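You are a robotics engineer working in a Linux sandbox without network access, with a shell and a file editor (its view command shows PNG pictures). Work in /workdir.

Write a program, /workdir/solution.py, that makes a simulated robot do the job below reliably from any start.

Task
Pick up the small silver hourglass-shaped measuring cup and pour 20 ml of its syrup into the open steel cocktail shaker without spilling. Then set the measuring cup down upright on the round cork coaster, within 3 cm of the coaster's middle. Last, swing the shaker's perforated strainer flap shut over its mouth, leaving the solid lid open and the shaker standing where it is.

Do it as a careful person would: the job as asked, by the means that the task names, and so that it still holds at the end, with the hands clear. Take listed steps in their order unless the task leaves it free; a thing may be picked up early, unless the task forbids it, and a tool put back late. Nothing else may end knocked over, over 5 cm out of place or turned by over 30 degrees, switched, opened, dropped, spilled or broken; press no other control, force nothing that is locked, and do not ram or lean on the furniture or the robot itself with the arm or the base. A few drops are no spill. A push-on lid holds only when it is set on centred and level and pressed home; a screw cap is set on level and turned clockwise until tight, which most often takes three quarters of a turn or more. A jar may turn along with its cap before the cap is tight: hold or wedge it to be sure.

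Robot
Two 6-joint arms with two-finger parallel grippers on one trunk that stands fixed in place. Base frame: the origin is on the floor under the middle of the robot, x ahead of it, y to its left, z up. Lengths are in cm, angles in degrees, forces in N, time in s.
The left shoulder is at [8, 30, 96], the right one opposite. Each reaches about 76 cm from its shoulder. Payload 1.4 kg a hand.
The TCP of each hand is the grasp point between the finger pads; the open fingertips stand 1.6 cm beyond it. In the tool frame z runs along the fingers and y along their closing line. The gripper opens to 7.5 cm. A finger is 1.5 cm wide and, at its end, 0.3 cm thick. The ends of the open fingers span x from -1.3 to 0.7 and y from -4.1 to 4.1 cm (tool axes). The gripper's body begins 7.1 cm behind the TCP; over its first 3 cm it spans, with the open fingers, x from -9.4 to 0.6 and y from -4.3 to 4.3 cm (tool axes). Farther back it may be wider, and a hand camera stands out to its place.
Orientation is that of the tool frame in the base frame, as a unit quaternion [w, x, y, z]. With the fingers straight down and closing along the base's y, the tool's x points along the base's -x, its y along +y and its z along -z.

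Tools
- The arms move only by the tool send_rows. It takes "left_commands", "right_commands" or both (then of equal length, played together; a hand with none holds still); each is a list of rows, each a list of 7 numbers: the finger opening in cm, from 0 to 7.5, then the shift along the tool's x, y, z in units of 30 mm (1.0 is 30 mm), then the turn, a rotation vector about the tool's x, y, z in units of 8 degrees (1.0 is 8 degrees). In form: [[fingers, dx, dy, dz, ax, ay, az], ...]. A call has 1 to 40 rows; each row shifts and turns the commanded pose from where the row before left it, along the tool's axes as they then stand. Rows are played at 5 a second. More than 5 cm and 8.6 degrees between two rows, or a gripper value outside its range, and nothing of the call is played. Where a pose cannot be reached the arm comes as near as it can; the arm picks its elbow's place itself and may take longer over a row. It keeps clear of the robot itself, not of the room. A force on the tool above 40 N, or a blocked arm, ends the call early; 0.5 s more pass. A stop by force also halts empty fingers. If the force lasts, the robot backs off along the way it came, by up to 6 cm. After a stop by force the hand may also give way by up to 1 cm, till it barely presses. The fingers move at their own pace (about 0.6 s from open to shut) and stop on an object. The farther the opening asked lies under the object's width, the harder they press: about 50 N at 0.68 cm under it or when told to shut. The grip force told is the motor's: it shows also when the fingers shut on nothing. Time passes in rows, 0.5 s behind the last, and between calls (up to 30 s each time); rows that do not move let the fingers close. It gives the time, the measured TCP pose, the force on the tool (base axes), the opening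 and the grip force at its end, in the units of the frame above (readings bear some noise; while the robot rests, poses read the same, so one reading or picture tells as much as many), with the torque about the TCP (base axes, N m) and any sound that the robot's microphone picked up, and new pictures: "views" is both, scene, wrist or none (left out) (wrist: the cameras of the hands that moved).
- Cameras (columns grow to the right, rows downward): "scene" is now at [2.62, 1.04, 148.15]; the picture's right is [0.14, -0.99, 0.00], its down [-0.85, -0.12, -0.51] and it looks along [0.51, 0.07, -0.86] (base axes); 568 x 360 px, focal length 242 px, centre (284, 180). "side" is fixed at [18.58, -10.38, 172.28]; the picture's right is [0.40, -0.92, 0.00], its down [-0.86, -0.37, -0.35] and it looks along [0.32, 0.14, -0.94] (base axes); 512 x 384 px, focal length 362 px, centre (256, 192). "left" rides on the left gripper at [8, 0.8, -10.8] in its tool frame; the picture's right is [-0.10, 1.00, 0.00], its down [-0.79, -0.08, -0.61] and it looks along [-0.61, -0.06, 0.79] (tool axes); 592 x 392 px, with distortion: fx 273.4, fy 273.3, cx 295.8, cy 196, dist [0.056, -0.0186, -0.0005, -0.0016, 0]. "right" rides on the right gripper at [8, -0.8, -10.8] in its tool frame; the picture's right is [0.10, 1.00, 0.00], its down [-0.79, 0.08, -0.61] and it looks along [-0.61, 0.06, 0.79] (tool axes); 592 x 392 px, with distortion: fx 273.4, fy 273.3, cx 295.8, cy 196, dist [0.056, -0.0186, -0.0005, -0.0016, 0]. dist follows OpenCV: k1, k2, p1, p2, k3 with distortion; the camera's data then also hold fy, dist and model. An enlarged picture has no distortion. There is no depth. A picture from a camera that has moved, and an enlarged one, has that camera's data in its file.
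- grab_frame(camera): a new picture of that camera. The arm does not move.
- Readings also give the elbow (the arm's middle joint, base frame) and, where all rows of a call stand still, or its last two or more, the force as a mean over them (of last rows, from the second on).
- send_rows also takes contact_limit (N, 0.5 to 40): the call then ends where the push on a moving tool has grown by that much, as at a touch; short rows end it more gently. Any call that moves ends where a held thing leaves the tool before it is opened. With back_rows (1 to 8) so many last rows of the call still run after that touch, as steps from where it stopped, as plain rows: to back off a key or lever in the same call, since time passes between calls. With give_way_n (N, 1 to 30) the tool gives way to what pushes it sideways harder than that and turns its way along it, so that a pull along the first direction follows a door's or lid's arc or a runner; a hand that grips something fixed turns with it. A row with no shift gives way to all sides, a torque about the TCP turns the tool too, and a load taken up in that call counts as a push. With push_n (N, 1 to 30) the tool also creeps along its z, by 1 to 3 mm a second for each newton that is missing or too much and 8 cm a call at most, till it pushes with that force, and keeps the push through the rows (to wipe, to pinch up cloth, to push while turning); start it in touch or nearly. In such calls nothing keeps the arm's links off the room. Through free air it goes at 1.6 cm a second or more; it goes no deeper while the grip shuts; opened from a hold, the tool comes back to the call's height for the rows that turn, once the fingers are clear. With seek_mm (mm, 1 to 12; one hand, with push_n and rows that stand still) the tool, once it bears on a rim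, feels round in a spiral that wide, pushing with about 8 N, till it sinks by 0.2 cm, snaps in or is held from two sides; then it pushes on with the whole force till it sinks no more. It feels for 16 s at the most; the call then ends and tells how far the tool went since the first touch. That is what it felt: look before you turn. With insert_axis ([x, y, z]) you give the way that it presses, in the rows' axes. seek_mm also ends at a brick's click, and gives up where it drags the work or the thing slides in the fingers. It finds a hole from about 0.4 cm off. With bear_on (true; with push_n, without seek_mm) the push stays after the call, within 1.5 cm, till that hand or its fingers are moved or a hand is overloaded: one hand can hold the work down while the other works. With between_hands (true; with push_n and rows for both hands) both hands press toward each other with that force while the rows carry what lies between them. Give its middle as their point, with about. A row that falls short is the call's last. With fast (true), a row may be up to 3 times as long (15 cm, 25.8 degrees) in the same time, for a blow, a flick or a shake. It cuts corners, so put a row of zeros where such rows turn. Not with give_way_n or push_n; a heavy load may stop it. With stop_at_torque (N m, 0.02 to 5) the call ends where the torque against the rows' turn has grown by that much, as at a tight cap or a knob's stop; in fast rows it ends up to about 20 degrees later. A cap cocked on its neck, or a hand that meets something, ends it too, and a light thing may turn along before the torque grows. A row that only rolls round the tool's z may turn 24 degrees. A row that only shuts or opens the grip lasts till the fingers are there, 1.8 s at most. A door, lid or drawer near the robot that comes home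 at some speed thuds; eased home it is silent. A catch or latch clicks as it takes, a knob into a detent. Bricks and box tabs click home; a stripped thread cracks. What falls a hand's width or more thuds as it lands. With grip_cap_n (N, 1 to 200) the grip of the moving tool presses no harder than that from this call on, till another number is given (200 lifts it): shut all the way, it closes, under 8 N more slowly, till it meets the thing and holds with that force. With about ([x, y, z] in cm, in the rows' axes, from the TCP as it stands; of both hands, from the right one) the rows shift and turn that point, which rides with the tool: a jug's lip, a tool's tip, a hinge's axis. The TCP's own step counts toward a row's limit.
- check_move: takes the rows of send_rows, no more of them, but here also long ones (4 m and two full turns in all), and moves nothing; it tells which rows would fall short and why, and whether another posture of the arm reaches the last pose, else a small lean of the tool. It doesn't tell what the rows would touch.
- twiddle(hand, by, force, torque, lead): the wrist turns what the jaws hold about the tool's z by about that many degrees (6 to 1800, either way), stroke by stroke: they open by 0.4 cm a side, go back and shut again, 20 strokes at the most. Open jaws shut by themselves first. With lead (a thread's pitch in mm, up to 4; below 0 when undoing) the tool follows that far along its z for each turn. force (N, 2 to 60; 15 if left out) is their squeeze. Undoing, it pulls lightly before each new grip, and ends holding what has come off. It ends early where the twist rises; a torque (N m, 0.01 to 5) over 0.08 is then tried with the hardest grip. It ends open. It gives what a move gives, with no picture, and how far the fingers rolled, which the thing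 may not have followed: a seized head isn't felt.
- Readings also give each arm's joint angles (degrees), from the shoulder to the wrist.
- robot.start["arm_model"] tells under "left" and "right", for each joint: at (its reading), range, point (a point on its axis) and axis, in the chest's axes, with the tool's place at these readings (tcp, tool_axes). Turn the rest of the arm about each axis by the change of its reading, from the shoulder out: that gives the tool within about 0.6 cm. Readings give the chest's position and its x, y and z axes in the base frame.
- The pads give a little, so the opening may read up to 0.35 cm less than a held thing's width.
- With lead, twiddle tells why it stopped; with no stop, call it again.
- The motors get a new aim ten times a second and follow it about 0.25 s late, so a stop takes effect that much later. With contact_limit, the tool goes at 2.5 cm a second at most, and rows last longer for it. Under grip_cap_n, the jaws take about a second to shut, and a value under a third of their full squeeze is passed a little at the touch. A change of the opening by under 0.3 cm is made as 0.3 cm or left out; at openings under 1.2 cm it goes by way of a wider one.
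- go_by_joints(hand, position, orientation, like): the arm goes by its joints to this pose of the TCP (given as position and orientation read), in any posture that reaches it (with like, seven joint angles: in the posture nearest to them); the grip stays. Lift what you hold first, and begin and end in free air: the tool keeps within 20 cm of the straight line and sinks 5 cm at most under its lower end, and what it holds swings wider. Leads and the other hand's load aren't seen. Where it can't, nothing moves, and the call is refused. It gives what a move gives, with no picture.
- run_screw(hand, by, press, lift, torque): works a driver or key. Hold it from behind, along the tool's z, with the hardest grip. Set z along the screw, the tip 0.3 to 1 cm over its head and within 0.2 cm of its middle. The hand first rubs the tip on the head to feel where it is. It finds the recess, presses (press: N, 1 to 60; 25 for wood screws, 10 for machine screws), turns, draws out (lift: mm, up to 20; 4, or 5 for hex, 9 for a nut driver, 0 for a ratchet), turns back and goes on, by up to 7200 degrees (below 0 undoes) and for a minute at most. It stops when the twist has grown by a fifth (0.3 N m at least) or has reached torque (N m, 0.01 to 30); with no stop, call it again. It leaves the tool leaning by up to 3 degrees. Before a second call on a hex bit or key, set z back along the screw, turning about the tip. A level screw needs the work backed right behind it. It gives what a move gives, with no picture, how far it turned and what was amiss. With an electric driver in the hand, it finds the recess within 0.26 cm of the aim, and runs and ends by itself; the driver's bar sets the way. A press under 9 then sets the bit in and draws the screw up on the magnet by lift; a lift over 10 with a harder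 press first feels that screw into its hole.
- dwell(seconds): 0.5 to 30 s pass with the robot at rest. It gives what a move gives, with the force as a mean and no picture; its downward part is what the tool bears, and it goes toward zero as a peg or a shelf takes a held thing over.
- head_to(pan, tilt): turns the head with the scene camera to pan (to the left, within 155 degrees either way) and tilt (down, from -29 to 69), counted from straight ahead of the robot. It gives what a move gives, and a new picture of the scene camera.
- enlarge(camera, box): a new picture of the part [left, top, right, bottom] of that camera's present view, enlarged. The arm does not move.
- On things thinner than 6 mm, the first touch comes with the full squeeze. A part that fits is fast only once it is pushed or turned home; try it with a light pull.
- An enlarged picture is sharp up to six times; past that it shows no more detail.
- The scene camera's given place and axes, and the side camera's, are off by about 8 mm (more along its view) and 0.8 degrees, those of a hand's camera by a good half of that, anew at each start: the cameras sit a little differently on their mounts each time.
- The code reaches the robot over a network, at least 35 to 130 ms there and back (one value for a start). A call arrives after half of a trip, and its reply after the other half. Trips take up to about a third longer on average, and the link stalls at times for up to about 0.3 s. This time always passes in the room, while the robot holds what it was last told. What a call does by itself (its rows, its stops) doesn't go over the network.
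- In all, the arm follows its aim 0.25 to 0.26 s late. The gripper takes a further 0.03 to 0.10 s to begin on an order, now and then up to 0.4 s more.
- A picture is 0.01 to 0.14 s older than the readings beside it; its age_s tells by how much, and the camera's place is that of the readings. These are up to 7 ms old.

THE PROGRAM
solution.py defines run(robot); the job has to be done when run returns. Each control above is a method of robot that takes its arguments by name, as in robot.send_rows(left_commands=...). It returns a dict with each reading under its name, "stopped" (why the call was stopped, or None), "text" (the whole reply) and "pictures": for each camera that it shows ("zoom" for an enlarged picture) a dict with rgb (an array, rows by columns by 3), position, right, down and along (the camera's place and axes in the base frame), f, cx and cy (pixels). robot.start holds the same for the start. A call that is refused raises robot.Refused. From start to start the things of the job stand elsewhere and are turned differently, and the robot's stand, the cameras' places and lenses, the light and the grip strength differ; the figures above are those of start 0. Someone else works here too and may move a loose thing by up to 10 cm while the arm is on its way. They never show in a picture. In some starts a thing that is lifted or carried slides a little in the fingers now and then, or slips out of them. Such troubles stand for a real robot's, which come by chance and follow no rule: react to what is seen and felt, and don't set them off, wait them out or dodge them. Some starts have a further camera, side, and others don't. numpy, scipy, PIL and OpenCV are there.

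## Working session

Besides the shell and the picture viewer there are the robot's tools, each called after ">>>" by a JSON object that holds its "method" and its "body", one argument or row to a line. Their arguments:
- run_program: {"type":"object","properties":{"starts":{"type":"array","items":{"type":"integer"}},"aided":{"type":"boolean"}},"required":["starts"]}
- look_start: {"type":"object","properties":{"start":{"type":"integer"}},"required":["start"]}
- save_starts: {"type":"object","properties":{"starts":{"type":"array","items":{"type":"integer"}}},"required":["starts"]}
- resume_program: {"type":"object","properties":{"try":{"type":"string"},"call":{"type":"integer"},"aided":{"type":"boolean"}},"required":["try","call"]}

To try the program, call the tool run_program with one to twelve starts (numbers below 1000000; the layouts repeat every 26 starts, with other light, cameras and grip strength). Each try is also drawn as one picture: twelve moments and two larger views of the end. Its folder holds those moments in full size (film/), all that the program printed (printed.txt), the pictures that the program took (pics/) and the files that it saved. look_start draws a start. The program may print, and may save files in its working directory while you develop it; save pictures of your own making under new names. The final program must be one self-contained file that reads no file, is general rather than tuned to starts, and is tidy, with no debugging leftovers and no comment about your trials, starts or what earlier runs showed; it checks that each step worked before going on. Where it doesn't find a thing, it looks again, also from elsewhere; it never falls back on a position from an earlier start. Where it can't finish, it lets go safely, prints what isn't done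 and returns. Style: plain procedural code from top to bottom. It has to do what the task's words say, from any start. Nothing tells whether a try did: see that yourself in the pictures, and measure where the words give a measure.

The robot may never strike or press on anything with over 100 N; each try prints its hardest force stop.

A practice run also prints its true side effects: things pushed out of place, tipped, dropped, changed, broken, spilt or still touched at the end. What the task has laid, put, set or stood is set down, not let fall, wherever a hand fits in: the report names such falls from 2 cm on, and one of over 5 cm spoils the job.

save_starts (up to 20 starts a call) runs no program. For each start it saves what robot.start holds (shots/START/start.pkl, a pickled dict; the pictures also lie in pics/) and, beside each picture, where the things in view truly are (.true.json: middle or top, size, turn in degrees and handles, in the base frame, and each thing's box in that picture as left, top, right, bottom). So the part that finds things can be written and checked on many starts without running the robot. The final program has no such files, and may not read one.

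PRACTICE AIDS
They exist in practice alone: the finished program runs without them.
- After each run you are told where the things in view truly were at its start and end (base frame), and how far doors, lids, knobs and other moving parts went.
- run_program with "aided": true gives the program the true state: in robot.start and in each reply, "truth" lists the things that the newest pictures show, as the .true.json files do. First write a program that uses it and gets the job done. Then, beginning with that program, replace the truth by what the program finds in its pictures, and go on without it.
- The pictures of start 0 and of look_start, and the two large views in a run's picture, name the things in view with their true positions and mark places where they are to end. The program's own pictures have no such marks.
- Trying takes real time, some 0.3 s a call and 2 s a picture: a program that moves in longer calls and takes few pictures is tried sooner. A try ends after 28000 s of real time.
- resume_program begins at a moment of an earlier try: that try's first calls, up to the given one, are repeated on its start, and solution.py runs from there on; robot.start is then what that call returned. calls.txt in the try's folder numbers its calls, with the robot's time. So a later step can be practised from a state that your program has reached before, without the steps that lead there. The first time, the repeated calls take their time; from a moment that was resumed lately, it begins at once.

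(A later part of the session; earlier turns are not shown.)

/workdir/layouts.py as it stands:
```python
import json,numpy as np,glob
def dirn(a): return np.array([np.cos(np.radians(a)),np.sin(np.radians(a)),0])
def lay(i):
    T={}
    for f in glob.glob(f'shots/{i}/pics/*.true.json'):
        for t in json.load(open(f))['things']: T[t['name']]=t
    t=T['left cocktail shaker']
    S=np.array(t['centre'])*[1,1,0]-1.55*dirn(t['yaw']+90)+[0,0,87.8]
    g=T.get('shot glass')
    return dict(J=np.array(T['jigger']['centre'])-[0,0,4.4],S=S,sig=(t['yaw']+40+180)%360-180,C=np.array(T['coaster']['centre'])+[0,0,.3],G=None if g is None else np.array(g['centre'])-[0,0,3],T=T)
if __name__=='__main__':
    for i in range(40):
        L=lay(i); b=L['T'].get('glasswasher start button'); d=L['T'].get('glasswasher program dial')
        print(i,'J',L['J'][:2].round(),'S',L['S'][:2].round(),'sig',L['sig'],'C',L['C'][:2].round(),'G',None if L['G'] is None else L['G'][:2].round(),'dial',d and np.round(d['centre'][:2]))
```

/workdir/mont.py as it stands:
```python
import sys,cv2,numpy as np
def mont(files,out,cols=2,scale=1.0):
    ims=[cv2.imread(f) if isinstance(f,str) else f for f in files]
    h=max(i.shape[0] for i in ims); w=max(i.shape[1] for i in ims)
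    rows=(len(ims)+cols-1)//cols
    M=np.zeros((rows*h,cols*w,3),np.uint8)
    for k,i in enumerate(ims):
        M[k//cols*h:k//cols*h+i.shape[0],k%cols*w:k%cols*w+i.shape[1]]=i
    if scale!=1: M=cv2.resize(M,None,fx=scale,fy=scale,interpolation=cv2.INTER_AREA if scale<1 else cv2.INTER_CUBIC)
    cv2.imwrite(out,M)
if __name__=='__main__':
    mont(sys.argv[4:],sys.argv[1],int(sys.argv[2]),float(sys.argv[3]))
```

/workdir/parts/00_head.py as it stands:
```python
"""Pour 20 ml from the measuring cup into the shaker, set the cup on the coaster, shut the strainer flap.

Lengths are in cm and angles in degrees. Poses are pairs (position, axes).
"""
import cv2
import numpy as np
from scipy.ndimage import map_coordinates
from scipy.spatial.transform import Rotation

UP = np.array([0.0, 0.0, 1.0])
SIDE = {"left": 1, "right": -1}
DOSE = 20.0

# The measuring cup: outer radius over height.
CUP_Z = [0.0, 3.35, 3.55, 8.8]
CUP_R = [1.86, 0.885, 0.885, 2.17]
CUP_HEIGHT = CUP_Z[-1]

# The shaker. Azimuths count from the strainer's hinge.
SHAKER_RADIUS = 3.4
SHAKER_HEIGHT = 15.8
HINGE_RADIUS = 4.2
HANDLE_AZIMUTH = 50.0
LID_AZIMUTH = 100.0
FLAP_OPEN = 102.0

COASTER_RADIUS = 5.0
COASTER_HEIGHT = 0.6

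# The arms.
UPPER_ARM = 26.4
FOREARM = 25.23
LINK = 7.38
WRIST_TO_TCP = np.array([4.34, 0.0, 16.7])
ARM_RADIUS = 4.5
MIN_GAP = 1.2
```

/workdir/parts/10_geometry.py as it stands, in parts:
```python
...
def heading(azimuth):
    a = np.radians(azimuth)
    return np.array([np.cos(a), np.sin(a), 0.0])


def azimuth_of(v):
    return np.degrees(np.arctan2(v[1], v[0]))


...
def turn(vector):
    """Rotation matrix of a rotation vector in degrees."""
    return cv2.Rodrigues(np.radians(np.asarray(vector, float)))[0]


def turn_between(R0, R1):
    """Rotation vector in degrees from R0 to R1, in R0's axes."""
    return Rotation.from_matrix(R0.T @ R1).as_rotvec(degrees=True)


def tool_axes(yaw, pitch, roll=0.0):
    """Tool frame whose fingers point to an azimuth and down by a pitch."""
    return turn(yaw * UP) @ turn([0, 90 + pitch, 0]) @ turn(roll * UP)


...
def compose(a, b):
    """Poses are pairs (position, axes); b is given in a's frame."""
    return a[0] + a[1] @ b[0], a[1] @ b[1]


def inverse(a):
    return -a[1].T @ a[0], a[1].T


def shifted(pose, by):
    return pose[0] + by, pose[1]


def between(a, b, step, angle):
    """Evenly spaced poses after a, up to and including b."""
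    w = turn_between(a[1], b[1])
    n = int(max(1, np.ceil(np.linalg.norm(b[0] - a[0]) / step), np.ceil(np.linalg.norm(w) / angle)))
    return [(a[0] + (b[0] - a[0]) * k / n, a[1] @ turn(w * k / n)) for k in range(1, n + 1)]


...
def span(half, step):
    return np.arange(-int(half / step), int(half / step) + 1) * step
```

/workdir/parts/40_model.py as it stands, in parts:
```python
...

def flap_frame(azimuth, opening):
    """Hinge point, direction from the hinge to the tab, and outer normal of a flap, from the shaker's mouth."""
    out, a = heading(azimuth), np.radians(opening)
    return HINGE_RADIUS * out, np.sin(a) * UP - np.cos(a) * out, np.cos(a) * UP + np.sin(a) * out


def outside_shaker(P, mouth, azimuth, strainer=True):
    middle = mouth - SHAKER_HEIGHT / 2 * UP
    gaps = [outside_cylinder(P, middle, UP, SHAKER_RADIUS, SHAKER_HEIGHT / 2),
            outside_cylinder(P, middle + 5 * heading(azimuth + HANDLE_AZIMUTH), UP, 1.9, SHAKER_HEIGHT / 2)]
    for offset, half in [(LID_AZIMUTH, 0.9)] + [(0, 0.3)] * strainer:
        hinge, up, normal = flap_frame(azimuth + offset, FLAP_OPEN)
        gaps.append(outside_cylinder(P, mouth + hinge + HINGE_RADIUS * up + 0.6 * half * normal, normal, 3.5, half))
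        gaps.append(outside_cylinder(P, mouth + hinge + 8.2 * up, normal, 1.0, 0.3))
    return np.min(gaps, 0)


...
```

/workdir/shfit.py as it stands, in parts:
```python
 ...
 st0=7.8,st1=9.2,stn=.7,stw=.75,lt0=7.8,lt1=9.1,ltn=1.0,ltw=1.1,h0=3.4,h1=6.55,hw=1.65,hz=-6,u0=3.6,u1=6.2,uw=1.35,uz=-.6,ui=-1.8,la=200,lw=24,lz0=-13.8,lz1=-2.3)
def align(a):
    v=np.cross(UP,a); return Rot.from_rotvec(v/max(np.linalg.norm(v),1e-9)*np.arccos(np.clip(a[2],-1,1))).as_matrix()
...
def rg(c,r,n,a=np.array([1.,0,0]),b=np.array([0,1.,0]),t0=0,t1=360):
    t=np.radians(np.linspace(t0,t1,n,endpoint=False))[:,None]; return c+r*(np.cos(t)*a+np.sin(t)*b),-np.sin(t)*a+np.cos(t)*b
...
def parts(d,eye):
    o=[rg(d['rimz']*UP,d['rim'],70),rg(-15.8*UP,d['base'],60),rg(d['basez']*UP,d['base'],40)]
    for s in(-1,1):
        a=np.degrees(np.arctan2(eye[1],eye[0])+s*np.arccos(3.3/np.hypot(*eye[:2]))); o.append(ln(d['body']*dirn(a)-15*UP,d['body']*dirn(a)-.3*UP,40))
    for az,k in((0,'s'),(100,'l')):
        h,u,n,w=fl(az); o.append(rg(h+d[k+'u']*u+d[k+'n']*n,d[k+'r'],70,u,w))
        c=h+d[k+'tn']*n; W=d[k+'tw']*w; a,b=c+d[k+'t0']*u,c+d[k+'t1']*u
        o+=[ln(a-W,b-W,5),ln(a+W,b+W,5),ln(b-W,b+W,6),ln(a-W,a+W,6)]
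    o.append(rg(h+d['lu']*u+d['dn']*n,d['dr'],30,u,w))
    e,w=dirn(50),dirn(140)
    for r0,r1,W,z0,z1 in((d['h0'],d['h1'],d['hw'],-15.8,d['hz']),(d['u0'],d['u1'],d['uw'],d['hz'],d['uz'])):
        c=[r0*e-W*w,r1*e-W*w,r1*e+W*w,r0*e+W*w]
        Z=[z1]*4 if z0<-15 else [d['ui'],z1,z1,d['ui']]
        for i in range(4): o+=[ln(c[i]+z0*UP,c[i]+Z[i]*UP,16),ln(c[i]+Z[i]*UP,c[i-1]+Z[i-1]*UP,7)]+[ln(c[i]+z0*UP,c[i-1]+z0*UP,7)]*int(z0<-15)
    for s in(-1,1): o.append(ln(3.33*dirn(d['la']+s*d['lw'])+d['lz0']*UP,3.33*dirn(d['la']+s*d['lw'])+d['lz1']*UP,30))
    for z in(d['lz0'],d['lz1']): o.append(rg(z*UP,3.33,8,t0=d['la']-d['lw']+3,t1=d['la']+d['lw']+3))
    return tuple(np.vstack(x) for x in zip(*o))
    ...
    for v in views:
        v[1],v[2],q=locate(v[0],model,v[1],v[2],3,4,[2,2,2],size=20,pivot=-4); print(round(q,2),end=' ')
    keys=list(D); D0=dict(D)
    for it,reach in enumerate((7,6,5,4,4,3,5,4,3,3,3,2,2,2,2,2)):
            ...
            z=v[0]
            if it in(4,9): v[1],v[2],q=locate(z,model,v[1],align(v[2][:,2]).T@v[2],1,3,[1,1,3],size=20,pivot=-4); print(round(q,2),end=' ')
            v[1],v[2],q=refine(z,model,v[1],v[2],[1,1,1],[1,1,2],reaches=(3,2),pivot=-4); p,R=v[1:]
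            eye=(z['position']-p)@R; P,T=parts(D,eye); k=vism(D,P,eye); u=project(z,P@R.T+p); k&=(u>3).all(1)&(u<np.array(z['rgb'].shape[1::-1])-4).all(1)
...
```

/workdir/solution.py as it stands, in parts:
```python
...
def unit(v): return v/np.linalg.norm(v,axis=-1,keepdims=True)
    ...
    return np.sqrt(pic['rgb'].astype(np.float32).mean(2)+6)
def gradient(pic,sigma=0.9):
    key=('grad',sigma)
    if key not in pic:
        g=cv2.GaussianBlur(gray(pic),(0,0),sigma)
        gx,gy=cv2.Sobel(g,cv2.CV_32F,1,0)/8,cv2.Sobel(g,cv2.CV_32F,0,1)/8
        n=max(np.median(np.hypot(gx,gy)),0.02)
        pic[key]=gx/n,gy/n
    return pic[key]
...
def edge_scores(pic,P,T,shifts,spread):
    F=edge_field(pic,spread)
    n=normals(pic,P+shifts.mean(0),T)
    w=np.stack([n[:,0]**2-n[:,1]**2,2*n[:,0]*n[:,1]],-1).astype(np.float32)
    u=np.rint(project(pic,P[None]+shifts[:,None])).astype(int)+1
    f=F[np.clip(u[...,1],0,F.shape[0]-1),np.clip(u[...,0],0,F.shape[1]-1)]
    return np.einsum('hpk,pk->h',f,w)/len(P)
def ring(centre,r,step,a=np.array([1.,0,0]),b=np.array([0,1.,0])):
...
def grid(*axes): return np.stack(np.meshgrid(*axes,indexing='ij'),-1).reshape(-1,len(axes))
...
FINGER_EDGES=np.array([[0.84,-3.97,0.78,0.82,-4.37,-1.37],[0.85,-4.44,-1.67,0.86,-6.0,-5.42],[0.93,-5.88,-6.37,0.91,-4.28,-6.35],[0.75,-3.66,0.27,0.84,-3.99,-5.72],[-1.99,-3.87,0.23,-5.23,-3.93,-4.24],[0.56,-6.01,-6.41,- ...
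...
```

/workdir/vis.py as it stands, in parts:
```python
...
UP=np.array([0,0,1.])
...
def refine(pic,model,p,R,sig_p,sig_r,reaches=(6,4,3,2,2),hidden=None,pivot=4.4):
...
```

View /workdir/v/m.png

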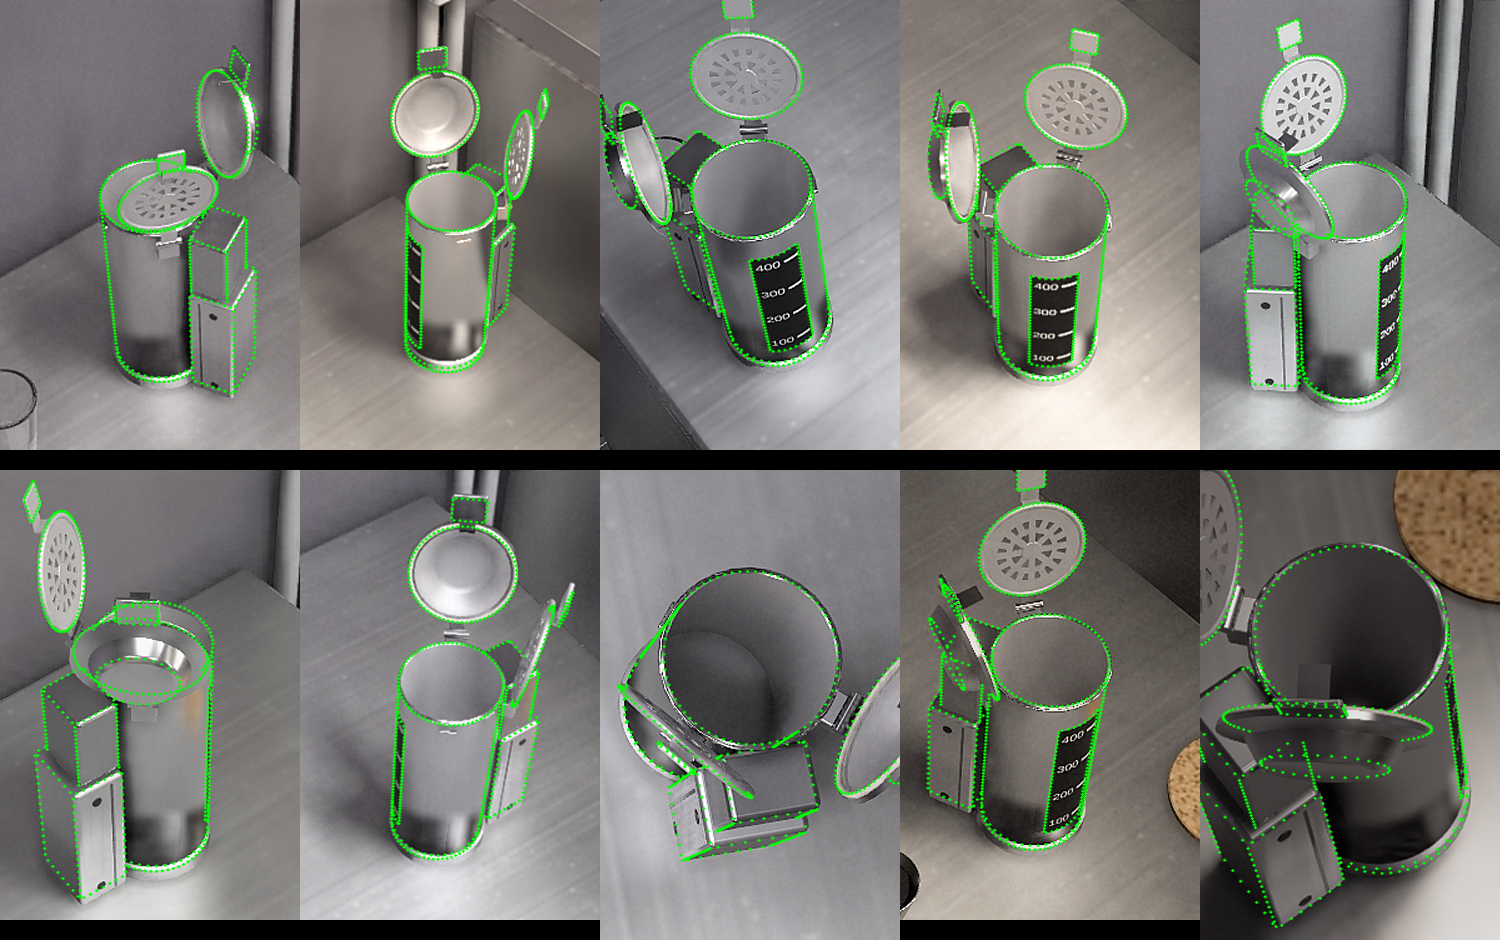

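```bash
cd /workdir && python3 - <<'E'
s=open('shfit.py').read()
i=s.index('D=dict(');j=s.index('def align')
s=s[:i]+'''D=dict(rim=3.35,rimz=-.1,body=3.3,base=3.4,basez=-15.1,sr=3.12,su=4.15,sn=0,lr=3.38,lu=4.17,ln=.2,dr=2.0,dn=1.5,
 st0=7.95,st1=9.4,stn=.45,stw=.78,lt0=7.7,lt1=9.15,ltn=.8,ltw=1.05,h0=3.4,h1=6.55,hw=1.85,hz=-6,u0=3.5,u1=6.1,uw=1.55,uz=-.9,ui=-1.1,la=200.5,lw=25.5,lz0=-13.4,lz1=-2.3)
'''+s[j:]
s=s.replace("v[1],v[2],q=refine(z,model,v[1],v[2],[1,1,1],[1,1,2],reaches=(3,2),pivot=-4)","R0=align(v[2][:,2]).T@v[2] if 'dist' not in z else v[2]\n            v[1],v[2],q=refine(z,model,v[1]+4*(R0-v[2])[:,2],R0,[1,1,1],[.25,.25,2] if 'dist' not in z else [2,2,2],reaches=(4,3,2),pivot=-4)")
s=s.replace("[2,2,2],size=20","[.3,.3,2] if 'dist' not in v[0] else [2,2,2],size=20").replace("1,3,[1,1,3],size=20","1,3,[.3,.3,3] if 'dist' not in z else [3,3,3],size=20")
s=s.replace("keys=list(D);","keys=[k for k in D if k not in('basez','h1')];")
s=s.replace("rg(-15.8*UP,d['base'],60),rg(d['basez']*UP,d['base'],40)","rg(-15.8*UP,d['base'],24),rg(d['basez']*UP,d['base'],60)")
s=s.replace("    ims=[]\n","    ims=[]\n    for z,p,R in views: print(p.round(1),np.degrees(R[:2,2]).round(1))\n")
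open('shfit.py','w').write(s)
E
time python3 shfit.py
```

```text
runs/003_start3/pics/001_zoom.png
runs/003_start3/pics/003_zoom.png
runs/003_start22/pics/001_zoom.png
runs/003_start22/pics/003_zoom.png
0.56 0.66 0.59 0.62 0.56 0.44 0.63 0.54 0.62 0.49 0.58 0.55 0.6 0.54 0.79 0.71 0.7 0.58 0.55 0.65 0.53 0.65 0.58 0.63 0.64 0.64 0.62 0.75 0.73 0.75 0.61 0.61 0.68 0.56 0.67 0.57 0.64 0.65 0.66 {'rim': 3.36, 'rimz': 0.07, 'body': 3.35, 'base': 3.3, 'basez': -15.1, 'sr': 3.14, 'su': 4.18, 'sn': -0.24, 'lr': 3.47, 'lu': 4.18, 'ln': 0.17, 'dr': 1.83, 'dn': 1.76, 'st0': 8.01, 'st1': 9.46, 'stn': 0.18, 'stw': 0.81, 'lt0': 7.45, 'lt1': 9.46, 'ltn': 0.39, 'ltw': 1.02, 'h0': 3.45, 'h1': 6.55, 'hw': 2.03, 'hz': -6.06, 'u0': 3.44, 'u1': 6.06, 'uw': 1.65, 'uz': -1.17, 'ui': -1.01, 'la': 200.94, 'lw': 25.69, 'lz0': -13.46, 'lz1': -2.36}
[66.9 11.9 86. ] [-0. -0.]
[72.5  3.1 87.9] [ 0.  -0.2]
[45.2 16.6 88.2] [ 0.  -0.1]
[46.5  2.9 87.3] [-0.  -0.1]
[72.1  5.3 85.3] [-0.   0.1]
[68.5  8.6 86.7] [ 0.1 -0.2]
[57.   6.  86.7] [0.  0.1]
[56.9  5.2 88.3] [-0. -0.]
[51.8 -2.  87.9] [0.1 0.1]
[52.  -1.9 87.3] [-0.1  0.1]
[59.5  3.9 88.4] [-1.7  1.4]
[59.4  3.9 88.4] [-1.9  1.3]
[59.4  3.9 88.4] [-0.7  1. ]
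real	0m42.577s
user	0m40.791s
sys	0m0.630s
```

View /workdir/v/m.png

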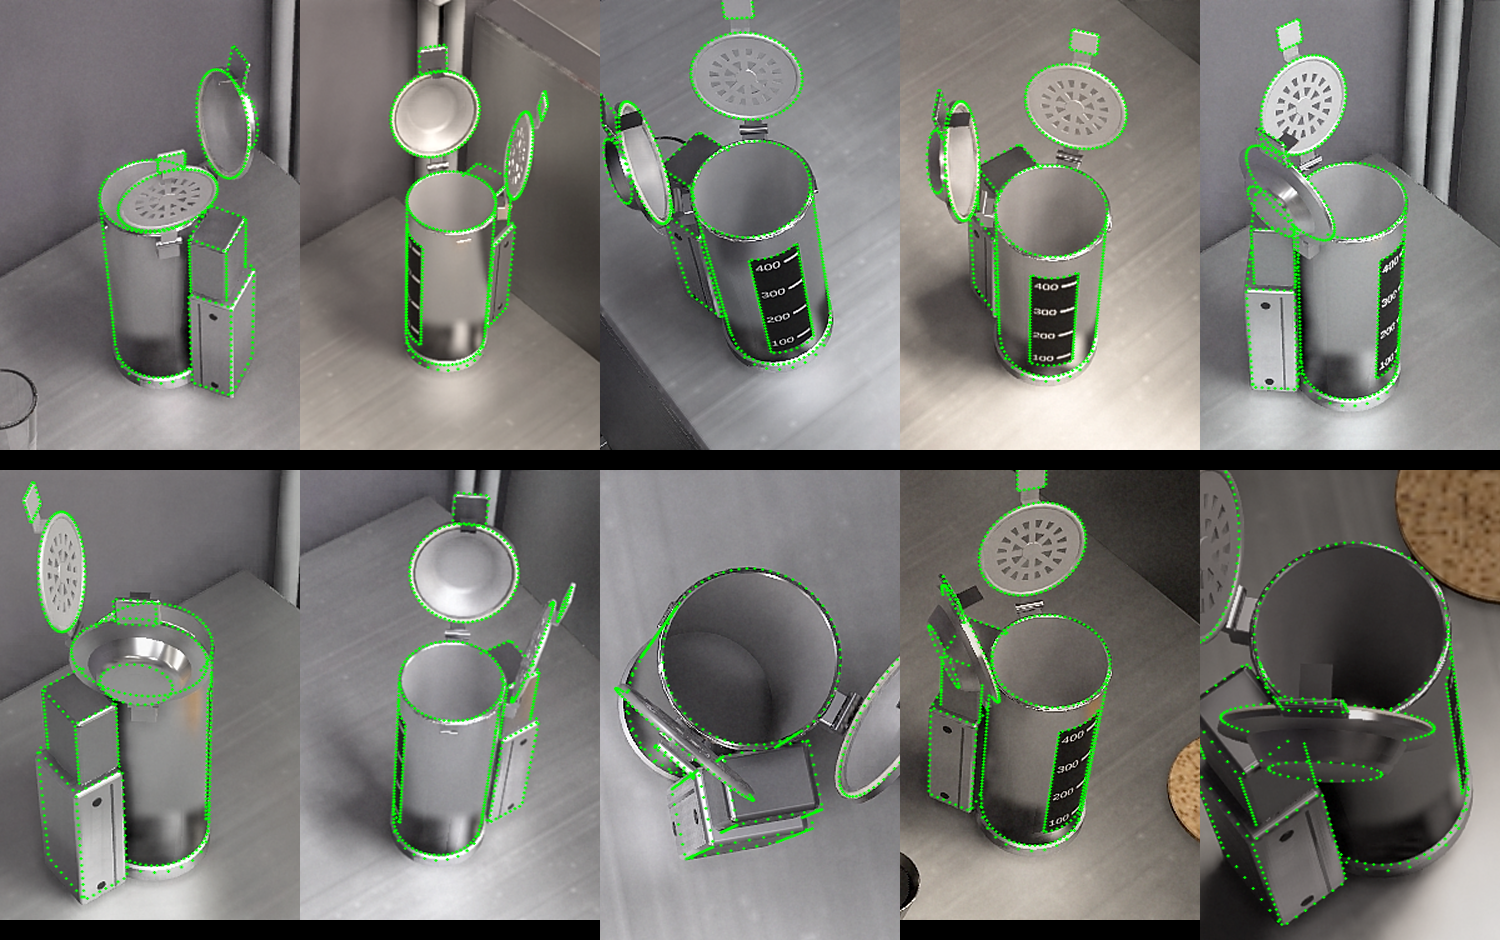

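```bash
cd /workdir && cat > parts/20_vision.py <<'E'
# ---------------------------------------------------------------- fitting outlines to pictures


def project(pic, X):
    d = np.asarray(X) - pic["position"]
    depth = np.maximum(d @ pic["along"], 1e-3)
    x, y = d @ pic["right"] / depth, d @ pic["down"] / depth
    if "dist" in pic:
        r2 = np.minimum(x * x + y * y, 2.5)
        k = 1 + pic["dist"][0] * r2 + pic["dist"][1] * r2 * r2
        x, y = x * k, y * k
    return np.stack([pic["cx"] + pic["f"] * x, pic["cy"] + pic["f"] * y], -1)


def ray_of(pic, pixel):
    """Lines of sight through pixels of a picture without distortion."""
    xy = (np.asarray(pixel, float) - [pic["cx"], pic["cy"]]) / pic["f"]
    return unit(pic["along"] + xy @ np.array([pic["right"], pic["down"]]))


def size_of(pic):
    return np.array(pic["rgb"].shape[1::-1])


def in_view(pic, X, border=3):
    u = project(pic, X)
    return (u >= border).all(-1) & (u < size_of(pic) - border).all(-1)


def moved_camera(pic, pose):
    out = dict(pic, position=pose[0] + pose[1] @ pic["position"])
    out.update({k: pose[1] @ pic[k] for k in ("right", "down", "along")})
    return out


def sample(image, u):
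    return map_coordinates(image, [u[..., 1], u[..., 0]], order=1, mode="nearest")


def gradient(pic):
    """Brightness gradient in units of the picture's own grain."""
    if "gradient" not in pic:
        g = cv2.GaussianBlur(np.sqrt(pic["rgb"].astype(np.float32).mean(2) + 6), (0, 0), 0.9)
        gx, gy = cv2.Sobel(g, cv2.CV_32F, 1, 0) / 8, cv2.Sobel(g, cv2.CV_32F, 0, 1) / 8
        grain = max(np.median(np.hypot(gx, gy)), 0.02)
        pic["gradient"] = gx / grain, gy / grain
    return pic["gradient"]


def edge_field(pic, spread):
    """Direction of the edges round each pixel, as a vector at twice their angle."""
    if ("field", spread) not in pic:
        gx, gy = gradient(pic)
        power = gx * gx + gy * gy + 25
        c, s = (cv2.GaussianBlur(a / power, (0, 0), spread) for a in (gx * gx - gy * gy, 2 * gx * gy))
        field = np.stack([c, s], -1) / (np.hypot(c, s) + 0.6 / spread ** 0.5)[..., None]
        pic["field", spread] = np.pad(field, ((1, 1), (1, 1), (0, 0)))
    return pic["field", spread]


def edge_normals(pic, P, T):
    t = unit(project(pic, P + 0.01 * T) - project(pic, P) + 1e-12)
    return np.stack([-t[:, 1], t[:, 0]], -1)


def edge_scores(pic, P, T, shifts, spread):
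    """How well the outline, points P with tangents T, lies on edges after each of the shifts."""
    field = edge_field(pic, spread)
    n = edge_normals(pic, P + shifts.mean(0), T)
    wanted = np.stack([n[:, 0] ** 2 - n[:, 1] ** 2, 2 * n[:, 0] * n[:, 1]], -1).astype(np.float32)
    scores = []
    for part in np.array_split(shifts, len(shifts) // 2000 + 1):
        u = np.clip(np.rint(project(pic, P + part[:, None])) + 1, 0, size_of(pic) + 1).astype(int)
        scores.append(np.einsum("hpk,pk->h", field[u[..., 1], u[..., 0]], wanted))
    return np.concatenate(scores) / len(P)


def best_few(scores, places, apart, count):
    scores, picks = scores.copy(), []
    while len(picks) < count and np.isfinite(scores.max()):
        picks.append(scores.argmax())
        scores[np.linalg.norm(places - places[picks[-1]], axis=1) < apart] = -np.inf
    return picks


def outline_at(pic, outline, pose):
    """The parts of an outline that show in the picture with the thing at this pose."""
    p, R = pose
    P, T = outline((pic["position"] - p) @ R)
    P, T = P @ R.T + p, T @ R.T
    return (P, T) if "hidden" not in pic else tuple(x[~pic["hidden"](P)] for x in (P, T))


def refine(pic, outline, pose, slack, reaches=(6, 4, 3, 2, 2)):
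    """Pull an outline onto the edges near it. Slack is how far it may turn about x, y and z.

    Gives the pose and the share of the outline that lies on edges.
    """
    gx, gy = gradient(pic)
    stiffness = 1 / np.maximum(np.r_[1.0, 1.0, 1.0, slack], 1e-3) ** 2
    total, quality = np.zeros(6), 0.0
    for reach in reaches:
        P, T = outline_at(pic, outline, pose)
        seen = in_view(pic, P)
        if seen.sum() < 25:
            return pose, 0.0
        P, T = P[seen], T[seen]
        u, n, middle = project(pic, P), edge_normals(pic, P, T), P.mean(0)
        steps = span(reach, 0.25)
        sx, sy = (sample(g, u[:, None] + n[:, None] * steps[:, None]) for g in (gx, gy))
        edge = np.maximum(np.abs(sx * n[:, :1] + sy * n[:, 1:]) - np.abs(sx * n[:, 1:] - sy * n[:, :1]), 0)
        peak = np.pad(edge[:, 1:-1] * ((edge[:, 1:-1] >= edge[:, :-2]) & (edge[:, 1:-1] > edge[:, 2:])), ((0, 0), (1, 1)))
        pick = (peak / (peak + 4) * np.exp(-0.85 * (steps / reach) ** 2)).argmax(1)
        offset, strength = steps[pick], peak[np.arange(len(P)), pick] ** 2
        weight = strength / (strength + 9)
        motions = list(np.eye(3)) + [np.radians(np.cross(a, P - middle)) for a in np.eye(3)]
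        J = np.stack([((project(pic, P + 1e-3 * m) - u) * n).sum(1) * 1e3 for m in motions], 1)
        x = np.zeros(6)
        for _ in range(5):
            w = 0.15 * weight / (1 + ((offset - J @ x) / (0.35 * reach)) ** 2) ** 2
            x = np.linalg.solve(J.T @ (J * w[:, None]) + np.diag(stiffness), J.T @ (w * offset) - stiffness * total)
        total += x
        pose = middle + x[:3] + turn(x[3:]) @ (pose[0] - middle), turn(x[3:]) @ pose[1]
        quality = np.sum(weight * (np.abs(offset - J @ x) < 1.2)) / max(len(P), 0.45 * len(seen))
    return pose, quality


def locate(pic, outline, pose, across, deep, slack, turns=((0, 0, 0),), tries=6):
    """Search for an outline round a pose: across and along the line of sight, and turned in the given ways."""
    guesses, scores, places = [], [], []
    middle = outline_at(pic, outline, pose)[0].mean(0)
    distance = np.linalg.norm(middle - pic["position"])
    pixel, ray = distance / pic["f"], (middle - pic["position"]) / distance
    side = unit(np.cross(pic["down"], ray))
    for k, w in enumerate(turns):
        turned = middle + turn(w) @ (pose[0] - middle), turn(w) @ pose[1]
        P, T = outline_at(pic, outline, turned)
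        zoom_per_cm = P.std(0).max() * 1.7 / distance
        G = grid(span(across, 3 * pixel), span(across, 3 * pixel), span(deep, 3.5 * pixel / zoom_per_cm))
        shifts = G @ np.array([side, np.cross(ray, side), ray])
        score = edge_scores(pic, P[::2], T[::2], shifts, 2.5)
        for i in best_few(score, G * [1, 1, zoom_per_cm], 7 * pixel, tries):
            guesses.append(shifted(turned, shifts[i]))
            scores.append(score[i])
    fits = [refine(pic, outline, guesses[i], slack) for i in np.argsort(scores)[::-1][:tries]]
    pose, quality = max(fits, key=lambda fit: fit[1])
    return max([(pose, quality), refine(pic, outline, pose, slack, (5, 3, 2, 2))], key=lambda fit: fit[1])


# ---------------------------------------------------------------- outlines of the things


def ring(centre, radius, step, a=FORWARD, b=LEFT, start=0, end=360):
    count = max(4, int(np.radians(end - start) * radius / step))
    t = np.radians(start + (end - start) * (np.arange(count)[:, None] + 0.5) / count)
    return centre + radius * (np.cos(t) * a + np.sin(t) * b), np.cos(t) * b - np.sin(t) * a


def line(a, b, step):
    a, b = np.array(a, float), np.array(b, float)
    count = max(2, int(np.linalg.norm(b - a) / step))
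    return a + (np.arange(count)[:, None] + 0.5) / count * (b - a), np.tile(unit(b - a), (count, 1))


def polygon(corners, step):
    return [line(corners[i - 1], corners[i], step) for i in range(len(corners))]


def cone_sides(z0, r0, z1, r1, eye, step):
    cosine = (r0 + (r1 - r0) / (z1 - z0) * (eye[2] - z0)) / np.hypot(eye[0], eye[1])
    if abs(cosine) >= 1:
        return []
    sides = [heading(azimuth_of(eye) + s * np.degrees(np.arccos(cosine))) for s in (-1, 1)]
    return [line(r0 * d + z0 * UP, r1 * d + z1 * UP, step) for d in sides]


def joined(parts):
    return tuple(np.vstack(x) for x in zip(*parts))


def unhidden(parts, eye, solid, depth):
    P, T = joined(parts)
    clear = ~solid(P[:, None] + unit(eye - P)[:, None] * np.arange(0.15, depth, 0.2)[:, None]).any(1)
    return P[clear], T[clear]


def cup_outline(eye):
    """The cup's frame has its origin in the middle of the foot."""
    parts = [ring(z * UP, r, step) for z, r, step in zip(CUP_Z, CUP_R, (0.1, 0.2, 0.2, 0.1))]
    parts += cone_sides(CUP_Z[0], CUP_R[0], CUP_Z[1], CUP_R[1], eye, 0.2)
    parts += cone_sides(CUP_Z[2], CUP_R[2], CUP_Z[3], CUP_R[3], eye, 0.2)
    return unhidden(parts, eye, inside_cup, 9)


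def inside_cup(Q, margin=-0.01):
    return np.hypot(Q[..., 0], Q[..., 1]) < np.interp(Q[..., 2], CUP_Z, CUP_R, left=-1, right=-1) + margin


def flap_frame(azimuth, opening):
    """Hinge point, direction to the tab, outer normal and hinge axis of a flap, from the shaker's mouth."""
    out, a = heading(azimuth), np.radians(opening)
    return HINGE_RADIUS * out, np.sin(a) * UP - np.cos(a) * out, np.cos(a) * UP + np.sin(a) * out, heading(azimuth + 90)


def shaker_outline(eye, opening=FLAP_OPEN):
    """The shaker's frame has its origin in the middle of the mouth and x toward the strainer's hinge."""
    parts = [ring(0.05 * UP, 3.36, 0.3), ring(-15.1 * UP, 3.3, 0.35), ring(-SHAKER_HEIGHT * UP, 3.3, 0.8)]
    parts += cone_sides(-15, 3.35, -0.3, 3.35, eye, 0.4)
    parts += [line(3.35 * heading(a) - 13.45 * UP, 3.35 * heading(a) - 2.35 * UP, 0.4) for a in (175.3, 226.6)]
    parts += [ring(z * UP, 3.35, 0.4, start=175.3, end=226.6) for z in (-13.45, -2.35)]
    discs = []
    for azimuth, angle, radius, lift, tab_lift, tab_half, tab_start in (
            (0, opening, 3.14, -0.24, 0.18, 0.8, 8.0), (LID_AZIMUTH, FLAP_OPEN, 3.45, 0.17, 0.45, 1.03, 7.6)):
        hinge, up, normal, axis = flap_frame(azimuth, angle)
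        discs.append((hinge + HINGE_RADIUS * up + lift * normal, normal, radius - 0.3))
        parts.append(ring(discs[-1][0], radius, 0.3, up, axis))
        parts += polygon([hinge + tab_lift * normal + u * up + s * tab_half * axis
                          for u, s in ((tab_start, -1), (tab_start, 1), (9.4, 1), (9.4, -1))], 0.3)
    out, side = heading(HANDLE_AZIMUTH), heading(HANDLE_AZIMUTH + 90)
    blocks = (6.55, 2.0, -SHAKER_HEIGHT, -6.05), (6.05, 1.65, -6.05, -1.1)
    for far, half, low, high in blocks:
        corners = np.array([r * out + s * half * side for r, s in ((3.45, -1), (far, -1), (far, 1), (3.45, 1))])
        parts += polygon(corners + high * UP, 0.5) + [line(c + low * UP, c + high * UP, 0.5) for c in corners]

    def solid(Q):
        z, radial, lateral = Q[..., 2], Q @ out, np.abs(Q @ side)
        inside = (Q[..., 0] ** 2 + Q[..., 1] ** 2 < 3.3 ** 2) & (z < -0.15)
        for far, half, _, high in blocks:
            inside |= (radial > 3.5) & (radial < far - 0.03) & (lateral < half - 0.03) & (z < high - 0.03)
        for centre, normal, radius in discs:
            inside |= (np.abs((Q - centre) @ normal) < 0.11) & (((Q - centre) ** 2).sum(-1) < radius ** 2)
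        return inside

    return unhidden(parts, eye, solid, 16)


def glass_outline(eye):
    return joined([ring(6 * UP, 2.45, 0.25), ring(0 * UP, 1.9, 0.6)] + cone_sides(0, 1.9, 6, 2.45, eye, 0.5))


def top_outline(eye):
    """The worktop and the cabinet beside it. The frame is in the top's middle, with x toward the wall."""
    x, y = TOP_HALF
    parts = polygon([(x, y, 0), (-x, y, 0), (-x, -y, 0), (x, -y, 0)], 1.0)
    return joined(parts + [line((-18, -33, 14), (26, -33, 14), 1.5)])


def finger_outline(hand):
    """The edges of the open fingers that the hand's camera sees, in the tool frame."""
    P, T = joined([line(e[:3], e[3:], 0.15) for e in FINGER_EDGES])
    mirror = [1, SIDE[hand], 1]
    return lambda eye: (P * mirror, T * mirror)


E
python3 - <<'E'
s=open('/workdir/parts/40_model.py').read()
i=s.index('def flap_frame');j=s.index('def outside_shaker')
s=s[:i]+s[j:]
s=s.replace("hinge, up, normal = flap_frame","hinge, up, normal, _ = flap_frame")
open('/workdir/parts/40_model.py','w').write(s)
s=open('/workdir/parts/00_head.py').read()
s=s.replace("UP = np.array([0.0, 0.0, 1.0])","FORWARD, LEFT, UP = np.eye(3)")
s=s.replace("COASTER_HEIGHT = 0.6\n","COASTER_HEIGHT = 0.6\nTOP_HALF = (25.5, 22.5)\n")
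s+='''FINGER_EDGES = [
    (0.84, -3.97, 0.78, 0.82, -4.37, -1.37), (0.85, -4.44, -1.67, 0.86, -6.0, -5.42),
    (0.93, -5.88, -6.37, 0.91, -4.28, -6.35), (0.75, -3.66, 0.27, 0.84, -3.99, -5.72),
    (-1.99, -3.87, 0.23, -5.23, -3.93, -4.24), (0.56, -6.01, -6.41, -1.24, -6.02, -6.4),
    (0.11, -2.99, -7.17, 0.1, -0.29, -7.15), (0.85, 3.95, 0.78, 0.81, 4.38, -1.37),
    (0.83, 4.47, -1.65, 0.8, 6.04, -5.4), (0.81, 0.78, -6.51, 0.81, 4.07, -6.49),
    (0.77, 3.64, 0.27, 0.84, 3.99, -5.72), (-2.19, 3.83, 0.12, -4.31, 3.91, -2.86)]


'''
s=s.replace("MIN_GAP = 1.2\n\nFINGER","MIN_GAP = 1.2\nFINGER")
open('/workdir/parts/00_head.py','w').write(s)
E
cat > parts/30_arm.py <<'E'
# ---------------------------------------------------------------- moving and looking


def read_pose(reply, hand):
    w, x, y, z = reply[hand + "_orientation"]
    return np.array(reply[hand + "_position"], float), Rotation.from_quat([x, y, z, w]).as_matrix()


def new_arm(robot, hand):
    """What is known of an arm. Its camera's true seat is taken from where the fingers show."""
    pose = read_pose(robot.start, hand)
    view = moved_camera(robot.start["pictures"][hand], inverse(pose))
    seat, quality = locate(view, finger_outline(hand), ORIGIN, 1.6, 3.0, [0.3] * 3)
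    return {"hand": hand, "aim": pose, "pose": pose, "reply": robot.start, "opening": 7.5, "cup": None,
            "view": view, "seat": inverse(seat) if quality > 0.45 else ORIGIN}


def rows_along(start, poses, opening):
    rows = []
    for pose in poses:
        rows.append([float(v) for v in (opening, *((pose[0] - start[0]) @ start[1] / 3), *(turn_between(start[1], pose[1]) / 8))])
        start = pose
    return rows


def note(arm, reply):
    """Take in a reply. True if the arm got to its aim; if not, the aim becomes where it stands."""
    arm["reply"], arm["pose"] = reply, read_pose(reply, arm["hand"])
    arrived = (not reply["stopped"] and np.linalg.norm(arm["pose"][0] - arm["aim"][0]) < 2.5
               and np.linalg.norm(turn_between(arm["pose"][1], arm["aim"][1])) < 6)
    if not arrived:
        arm["aim"] = arm["pose"]
    return arrived


def play(robot, arm, poses, **options):
    """Go through poses, one a row."""
    for first in range(0, len(poses), 40):
        part = poses[first:first + 40]
        rows = rows_along(arm["aim"], part, arm["opening"])
        arm["aim"] = part[-1]
        if not note(arm, robot.send_rows(**{arm["hand"] + "_commands": rows}, **options)):
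            return False
    return True


def move(robot, arm, waypoints, step=3.0, angle=7.0, rest=1, **options):
    """Go on straight lines through waypoints, with a gentle start and stop."""
    poses = [arm["aim"]]
    for pose in waypoints:
        poses += between(poses[-1], pose, step / 4, angle / 4)
    marks, last = [0], len(poses) - 1
    while marks[-1] < last:
        marks.append(marks[-1] + min(4, len(marks), (last - marks[-1] + 2) // 2, last - marks[-1]))
    return play(robot, arm, [poses[k] for k in marks[1:]] + poses[-1:] * rest, **options)


def set_fingers(robot, arm, opening, rows=5, **options):
    arm["opening"] = opening
    return play(robot, arm, [arm["aim"]] * rows, **options)


def enlarged(robot, camera, view, points, most=6.0):
    """An enlarged picture of the part of a camera's view that holds the points."""
    size, u = size_of(view), project(view, points)
    low, high = np.clip(u.min(0), 0, size), np.clip(u.max(0), 0, size)
    half = size / 2 * np.clip(((high - low) / size).max(), 1 / most, 1)
    middle = np.clip((low + high) / 2, half, size - half)
    box = [int(round(v)) for v in (*(middle - half), *(middle + half))]
    return dict(robot.enlarge(camera=camera, box=box)["pictures"]["zoom"])


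def wrist_view(arm):
    """The place of the hand's camera now."""
    return moved_camera(arm["view"], compose(arm["pose"], arm["seat"]))


def wrist_picture(robot, arm, points=None):
    """A picture of the hand's camera, with its seat allowed for; enlarged to the points if any are given."""
    hand, pose = arm["hand"], arm["pose"]
    if points is None:
        pic = dict(robot.grab_frame(camera=hand)["pictures"][hand])
    else:
        pic = enlarged(robot, hand, wrist_view(arm), points)
    return moved_camera(pic, compose(compose(pose, arm["seat"]), inverse(pose)))


def ball(centre, radius):
    return centre + radius * unit(grid([-1.0, 0, 1], [-1.0, 0, 1], [-1.0, 1]))


E
sed -i 's/^SIDE = /ORIGIN = np.zeros(3), np.eye(3)\nSIDE = /' parts/00_head.py
cat > dbg.py <<'E'
def truth(r,name):
    for t in r.get('truth',[]):
        if t['name']==name: return t
def true_shaker(r):
    t=truth(r,'left cocktail shaker'); return np.array(t['centre'])*[1,1,0]-1.55*heading(t['yaw']+90)+87.8*UP,t['yaw']+40
def draw(pic,sets,scale=1,gamma=.7):
    im=cv2.resize((255*(pic['rgb'][:,:,::-1]/255.)**gamma).astype(np.uint8),None,fx=scale,fy=scale,interpolation=cv2.INTER_CUBIC)
    for P,c in sets:
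        for u in (project(pic,P)+.5)*scale-.5:
            if abs(u).max()<1e4: cv2.circle(im,(int(u[0]*16),int(u[1]*16)),12,c,-1,cv2.LINE_AA,4)
    return im
def load(f):
    import json
    d={k:(np.array(v) if isinstance(v,list) else v) for k,v in json.load(open(f[:-4]+'.json')).items()}
    d['rgb']=cv2.imread(f)[:,:,::-1].copy(); return d
def show(pic,outline,pose,name,n=[0]):
    n[0]+=1; cv2.imwrite(f'fit{n[0]:02d}_{name}.png',draw(pic,[(outline_at(pic,outline,pose)[0],(0,255,0))]))
E
cat > e10.py <<'E'
def run(robot):
    arm=new_arm(robot,'left'); print(arm['seat'][0].round(2))
    S,sig=true_shaker(robot.start); sp=robot.start['pictures']['side']
    R=tool_axes(-10,40)
    move(robot,arm,[(S-18*heading(-15)+10*UP,tool_axes(-15,70))])
    pic=wrist_picture(robot,arm)
    pose,q=locate(pic,shaker_outline,(S,turn(sig*UP)),3,3,[2,2,2]); show(pic,shaker_outline,pose,'a'); print(pose[0].round(2),q,pose[1][2].round(3),azimuth_of(pose[1][:,0]),S,sig)
    set_fingers(robot,arm,0.,grip_cap_n=10)
    def tip(a,back=0):
        h,u,n,_=flap_frame(0,a); return pose[0]+pose[1]@(h+6*u+back*n)-1.5*R[:,2],R
    move(robot,arm,[tip(102,4)])
    pic=wrist_picture(robot,arm)
    pose,q=locate(pic,shaker_outline,pose,2,2,[2,2,2]); show(pic,shaker_outline,pose,'b'); print(pose[0].round(2),q,pose[1][2].round(3),azimuth_of(pose[1][:,0]))
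    for a in(102,92,82,72,62,52,42,32,22,12,2,-5):
        ok=move(robot,arm,[tip(a)],step=.6,rest=4,views='wrist'); r=arm['reply']; t=truth(r,'left cocktail shaker strainer'); s=truth(r,'left cocktail shaker')
        print(a,ok,t and t['now'],s and (s['centre'],s['yaw'],s['tilt']),(arm['pose'][0]-arm['aim'][0]).round(2),r['left_contact_force'],r.get('sound'))
        if t and t['now']<3: break
    move(robot,arm,[shifted(arm['aim'],8*UP-8*heading(-10))],views='both'); print(arm['reply']['text'])
    enlarged(robot,'scene',arm['reply']['pictures']['scene'],ball(S,8))
E
cat parts/{00,10,20,30,40}*.py dbg.py e10.py > solution.py && python3 -c "import solution"
```

```text
(no output)
```

>>> {"method": "run_program", "body": {
  "starts": [0],
  "aided": true
}}

```text
start 0: the program ran to its end; ended at 41 s after 19 calls; force stops 0; side effects: none; picture: runs/010_start0/film.png
truly, at the start (base frame, cm): jigger middle [35.4, 2.0, 76.4], turned 130.0 degrees; left cocktail shaker middle [65.8, 10.9, 79.9], turned 162.0 degrees; coaster middle [60.0, -13.6, 72.3], turned -119.0 degrees; left cocktail shaker strainer middle [61.8, 10.6, 92.5], turned to 102.0 degrees (shut 0.0, open 104.0); shot glass middle [56.5, 21.7, 75.0], turned 45.0 degrees; glasswasher start button middle [47.4, -26.2, 64.1], slid to -0.0 (shut 0.0, open 0.2); glasswasher program dial middle [28.3, -8.4, 64.7], turned to 0.0 degrees (shut 0.0, open 240.0); left cocktail shaker lid middle [69.3, 7.5, 91.9], turned to 102.1 degrees (shut 0.0, open 104.0)
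truly, at the end (base frame, cm): jigger middle [35.4, 2.0, 76.4], turned 130.0 degrees; left cocktail shaker middle [65.8, 10.9, 79.9], turned 162.0 degrees; coaster middle [60.0, -13.6, 72.3], turned -119.0 degrees; left cocktail shaker strainer middle [66.8, 12.6, 87.5], turned to -0.0 degrees (shut 0.0, open 104.0); left cocktail shaker lid middle [69.4, 7.4, 91.9], turned to 102.4 degrees (shut 0.0, open 104.0); shot glass middle [56.5, 21.7, 75.0], turned 45.0 degrees; glasswasher start button middle [47.4, -26.2, 64.1], slid to -0.0 (shut 0.0, open 0.2); machine isolator switch middle [89.4, 1.0, 101.2], turned to 90.0 degrees (shut 0.0, open 90.0); glasswasher program dial middle [28.3, -8.4, 64.7], turned to 0.0 degrees (shut 0.0, open 240.0)
truly, parts that move: left cocktail shaker strainer turns from 0 (shut) to 104 (open) degrees: 102 at the start, -0 to 102 on the way, -0 at the end; glasswasher start button slides from 0 (shut) to 2 (open) mm: -0 at the start, -0 to -0 on the way, -0 at the end; glasswasher program dial turns from 0 (shut) to 240 (open) degrees: 0 at the start, 0 to 0 on the way, 0 at the end; left cocktail shaker lid turns from 0 (shut) to 104 (open) degrees: 102.1 at the start, 102.1 to 102.4 on the way, 102.4 at the end; machine isolator switch turns from 0 (shut) to 90 (open) degrees: 90 at the start, 90 to 90 on the way, 90 at the end
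[-0.85  0.64  1.05]
[66.77 11.84 89.08] 0.6789225821722025 [-0.057 -0.026  0.998] -158.66248049536807 [66.27897634 12.3741376  87.8       ] 202.0
[66.65 11.82 89.35] 0.4790140802362244 [-0.045 -0.02   0.999] -158.51390837490342
102 True 94.2 ([65.8, 10.9, 79.9], 162.0, 0) [-0.11 -0.13  0.23] [-6.4, 0.9, -1.6] None
92 True 88.4 ([65.8, 10.9, 79.9], 162.0, 0) [-0.21 -0.15  0.22] [-7.2, 2.2, -1.4] None
82 True 80.8 ([65.8, 10.9, 79.9], 162.0, 0) [-0.17 -0.21  0.26] [-7.0, 1.9, -2.4] None
72 True 73.4 ([65.8, 10.9, 79.9], 162.0, 0) [-0.2  -0.21  0.29] [-6.6, 1.8, -1.3] None
62 True 66.0 ([65.8, 10.9, 79.9], 162.0, 0) [-0.22 -0.2   0.34] [-6.7, 2.1, -1.6] None
52 True 58.0 ([65.8, 10.9, 79.9], 162.0, 0) [-0.2  -0.16  0.46] [-7.8, 2.1, -1.9] None
42 True 48.8 ([65.8, 10.9, 79.9], 162.0, 0) [-0.17 -0.14  0.45] [-7.4, 1.7, -1.1] None
32 True 39.4 ([65.8, 10.9, 79.9], 162.0, 0) [-0.25 -0.12  0.33] [-6.0, 0.5, -1.0] None
22 True 30.2 ([65.8, 10.9, 79.9], 162.0, 0) [-0.28 -0.17  0.31] [-7.7, 1.9, -0.3] None
12 True 22.5 ([65.8, 10.9, 79.9], 162.0, 0) [-0.18 -0.14  0.63] [-5.1, 2.5, 0.1] None
2 True 15.2 ([65.8, 10.9, 79.9], 162.0, 0) [ 0.04 -0.2   0.97] [0.3, -2.2, 1.7] None
-5 True 9.6 ([65.8, 10.9, 79.9], 162.0, 0) [ 0.1  -0.23  1.11] [0.1, -0.5, 1.6] None
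time: 41.2
left_position: [59.73, 14.22, 97.34]
left_orientation: [0.42, 0.081, 0.903, -0.037]
left_contact_force: [3.7, -1.2, -0.7]
left_wrist_torque: [-0.02, -0.08, -0.05]
left_gripper_width: 0.0
left_finger_force: 38.3
left_joint angles: [17.7, 30.7, 0.0, 78.7, 21.0, 95.7, 4.8]
left_elbow: [20.7, 25.29, 118.7]
right_position: [39.82, -29.86, 88.5]
right_orientation: [0.003, -0.004, 1.0, 0.004]
right_contact_force: [-0.2, -0.1, 0.5]
right_wrist_torque: [0.0, 0.01, 0.0]
right_gripper_width: 7.5
right_finger_force: 0.0
right_joint angles: [0.1, 26.7, 0.0, 93.3, 59.7, 89.6, -0.4]
right_elbow: [19.89, -30.0, 119.59]
left joints allow a turn about the tool's z of: [120.0, -110.0]
chest position: [-0.01, 0.01, 95.99]
chest axes: [[1.0, 0.0, 0.0], [0.0, 1.0, 0.0], [0.0, 0.0, 1.0]]
head pan, tilt: [8.2, 59.2]
heard: thud
```

```bash
cd /workdir/runs/010_start0 && ls pics/*.png | xargs -n1 basename | tr '\n' ' '; cat calls.txt | tr '\n' ';'; f=($(ls pics/*left.png)); python3 ../../mont.py ../../v/m.png 3 0.8 fit01_a.png fit02_b.png ${f[3]} ${f[12]} ${f[14]} $(ls pics/*zoom.png | tail -1)
```

```text
000_left.png 000_right.png 000_scene.png 000_side.png 002_left.png 006_left.png 007_left.png 009_left.png 010_left.png 011_left.png 013_left.png 014_left.png 015_left.png 017_left.png 018_left.png 019_left.png 021_left.png 022_left.png 023_left.png 023_scene.png 024_zoom.png 1 3.0 s send_rows;2 3.1 s grab_frame;3 9.5 s send_rows;4 11.7 s send_rows;5 11.7 s grab_frame;6 15.4 s send_rows;7 17.6 s send_rows;8 19.8 s send_rows;9 22.0 s send_rows;10 24.2 s send_rows;11 26.3 s send_rows;12 28.5 s send_rows;13 30.7 s send_rows;14 32.9 s send_rows;15 35.1 s send_rows;16 37.3 s send_rows;17 39.3 s send_rows;18 41.2 s send_rows;19 41.3 s enlarge;
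```

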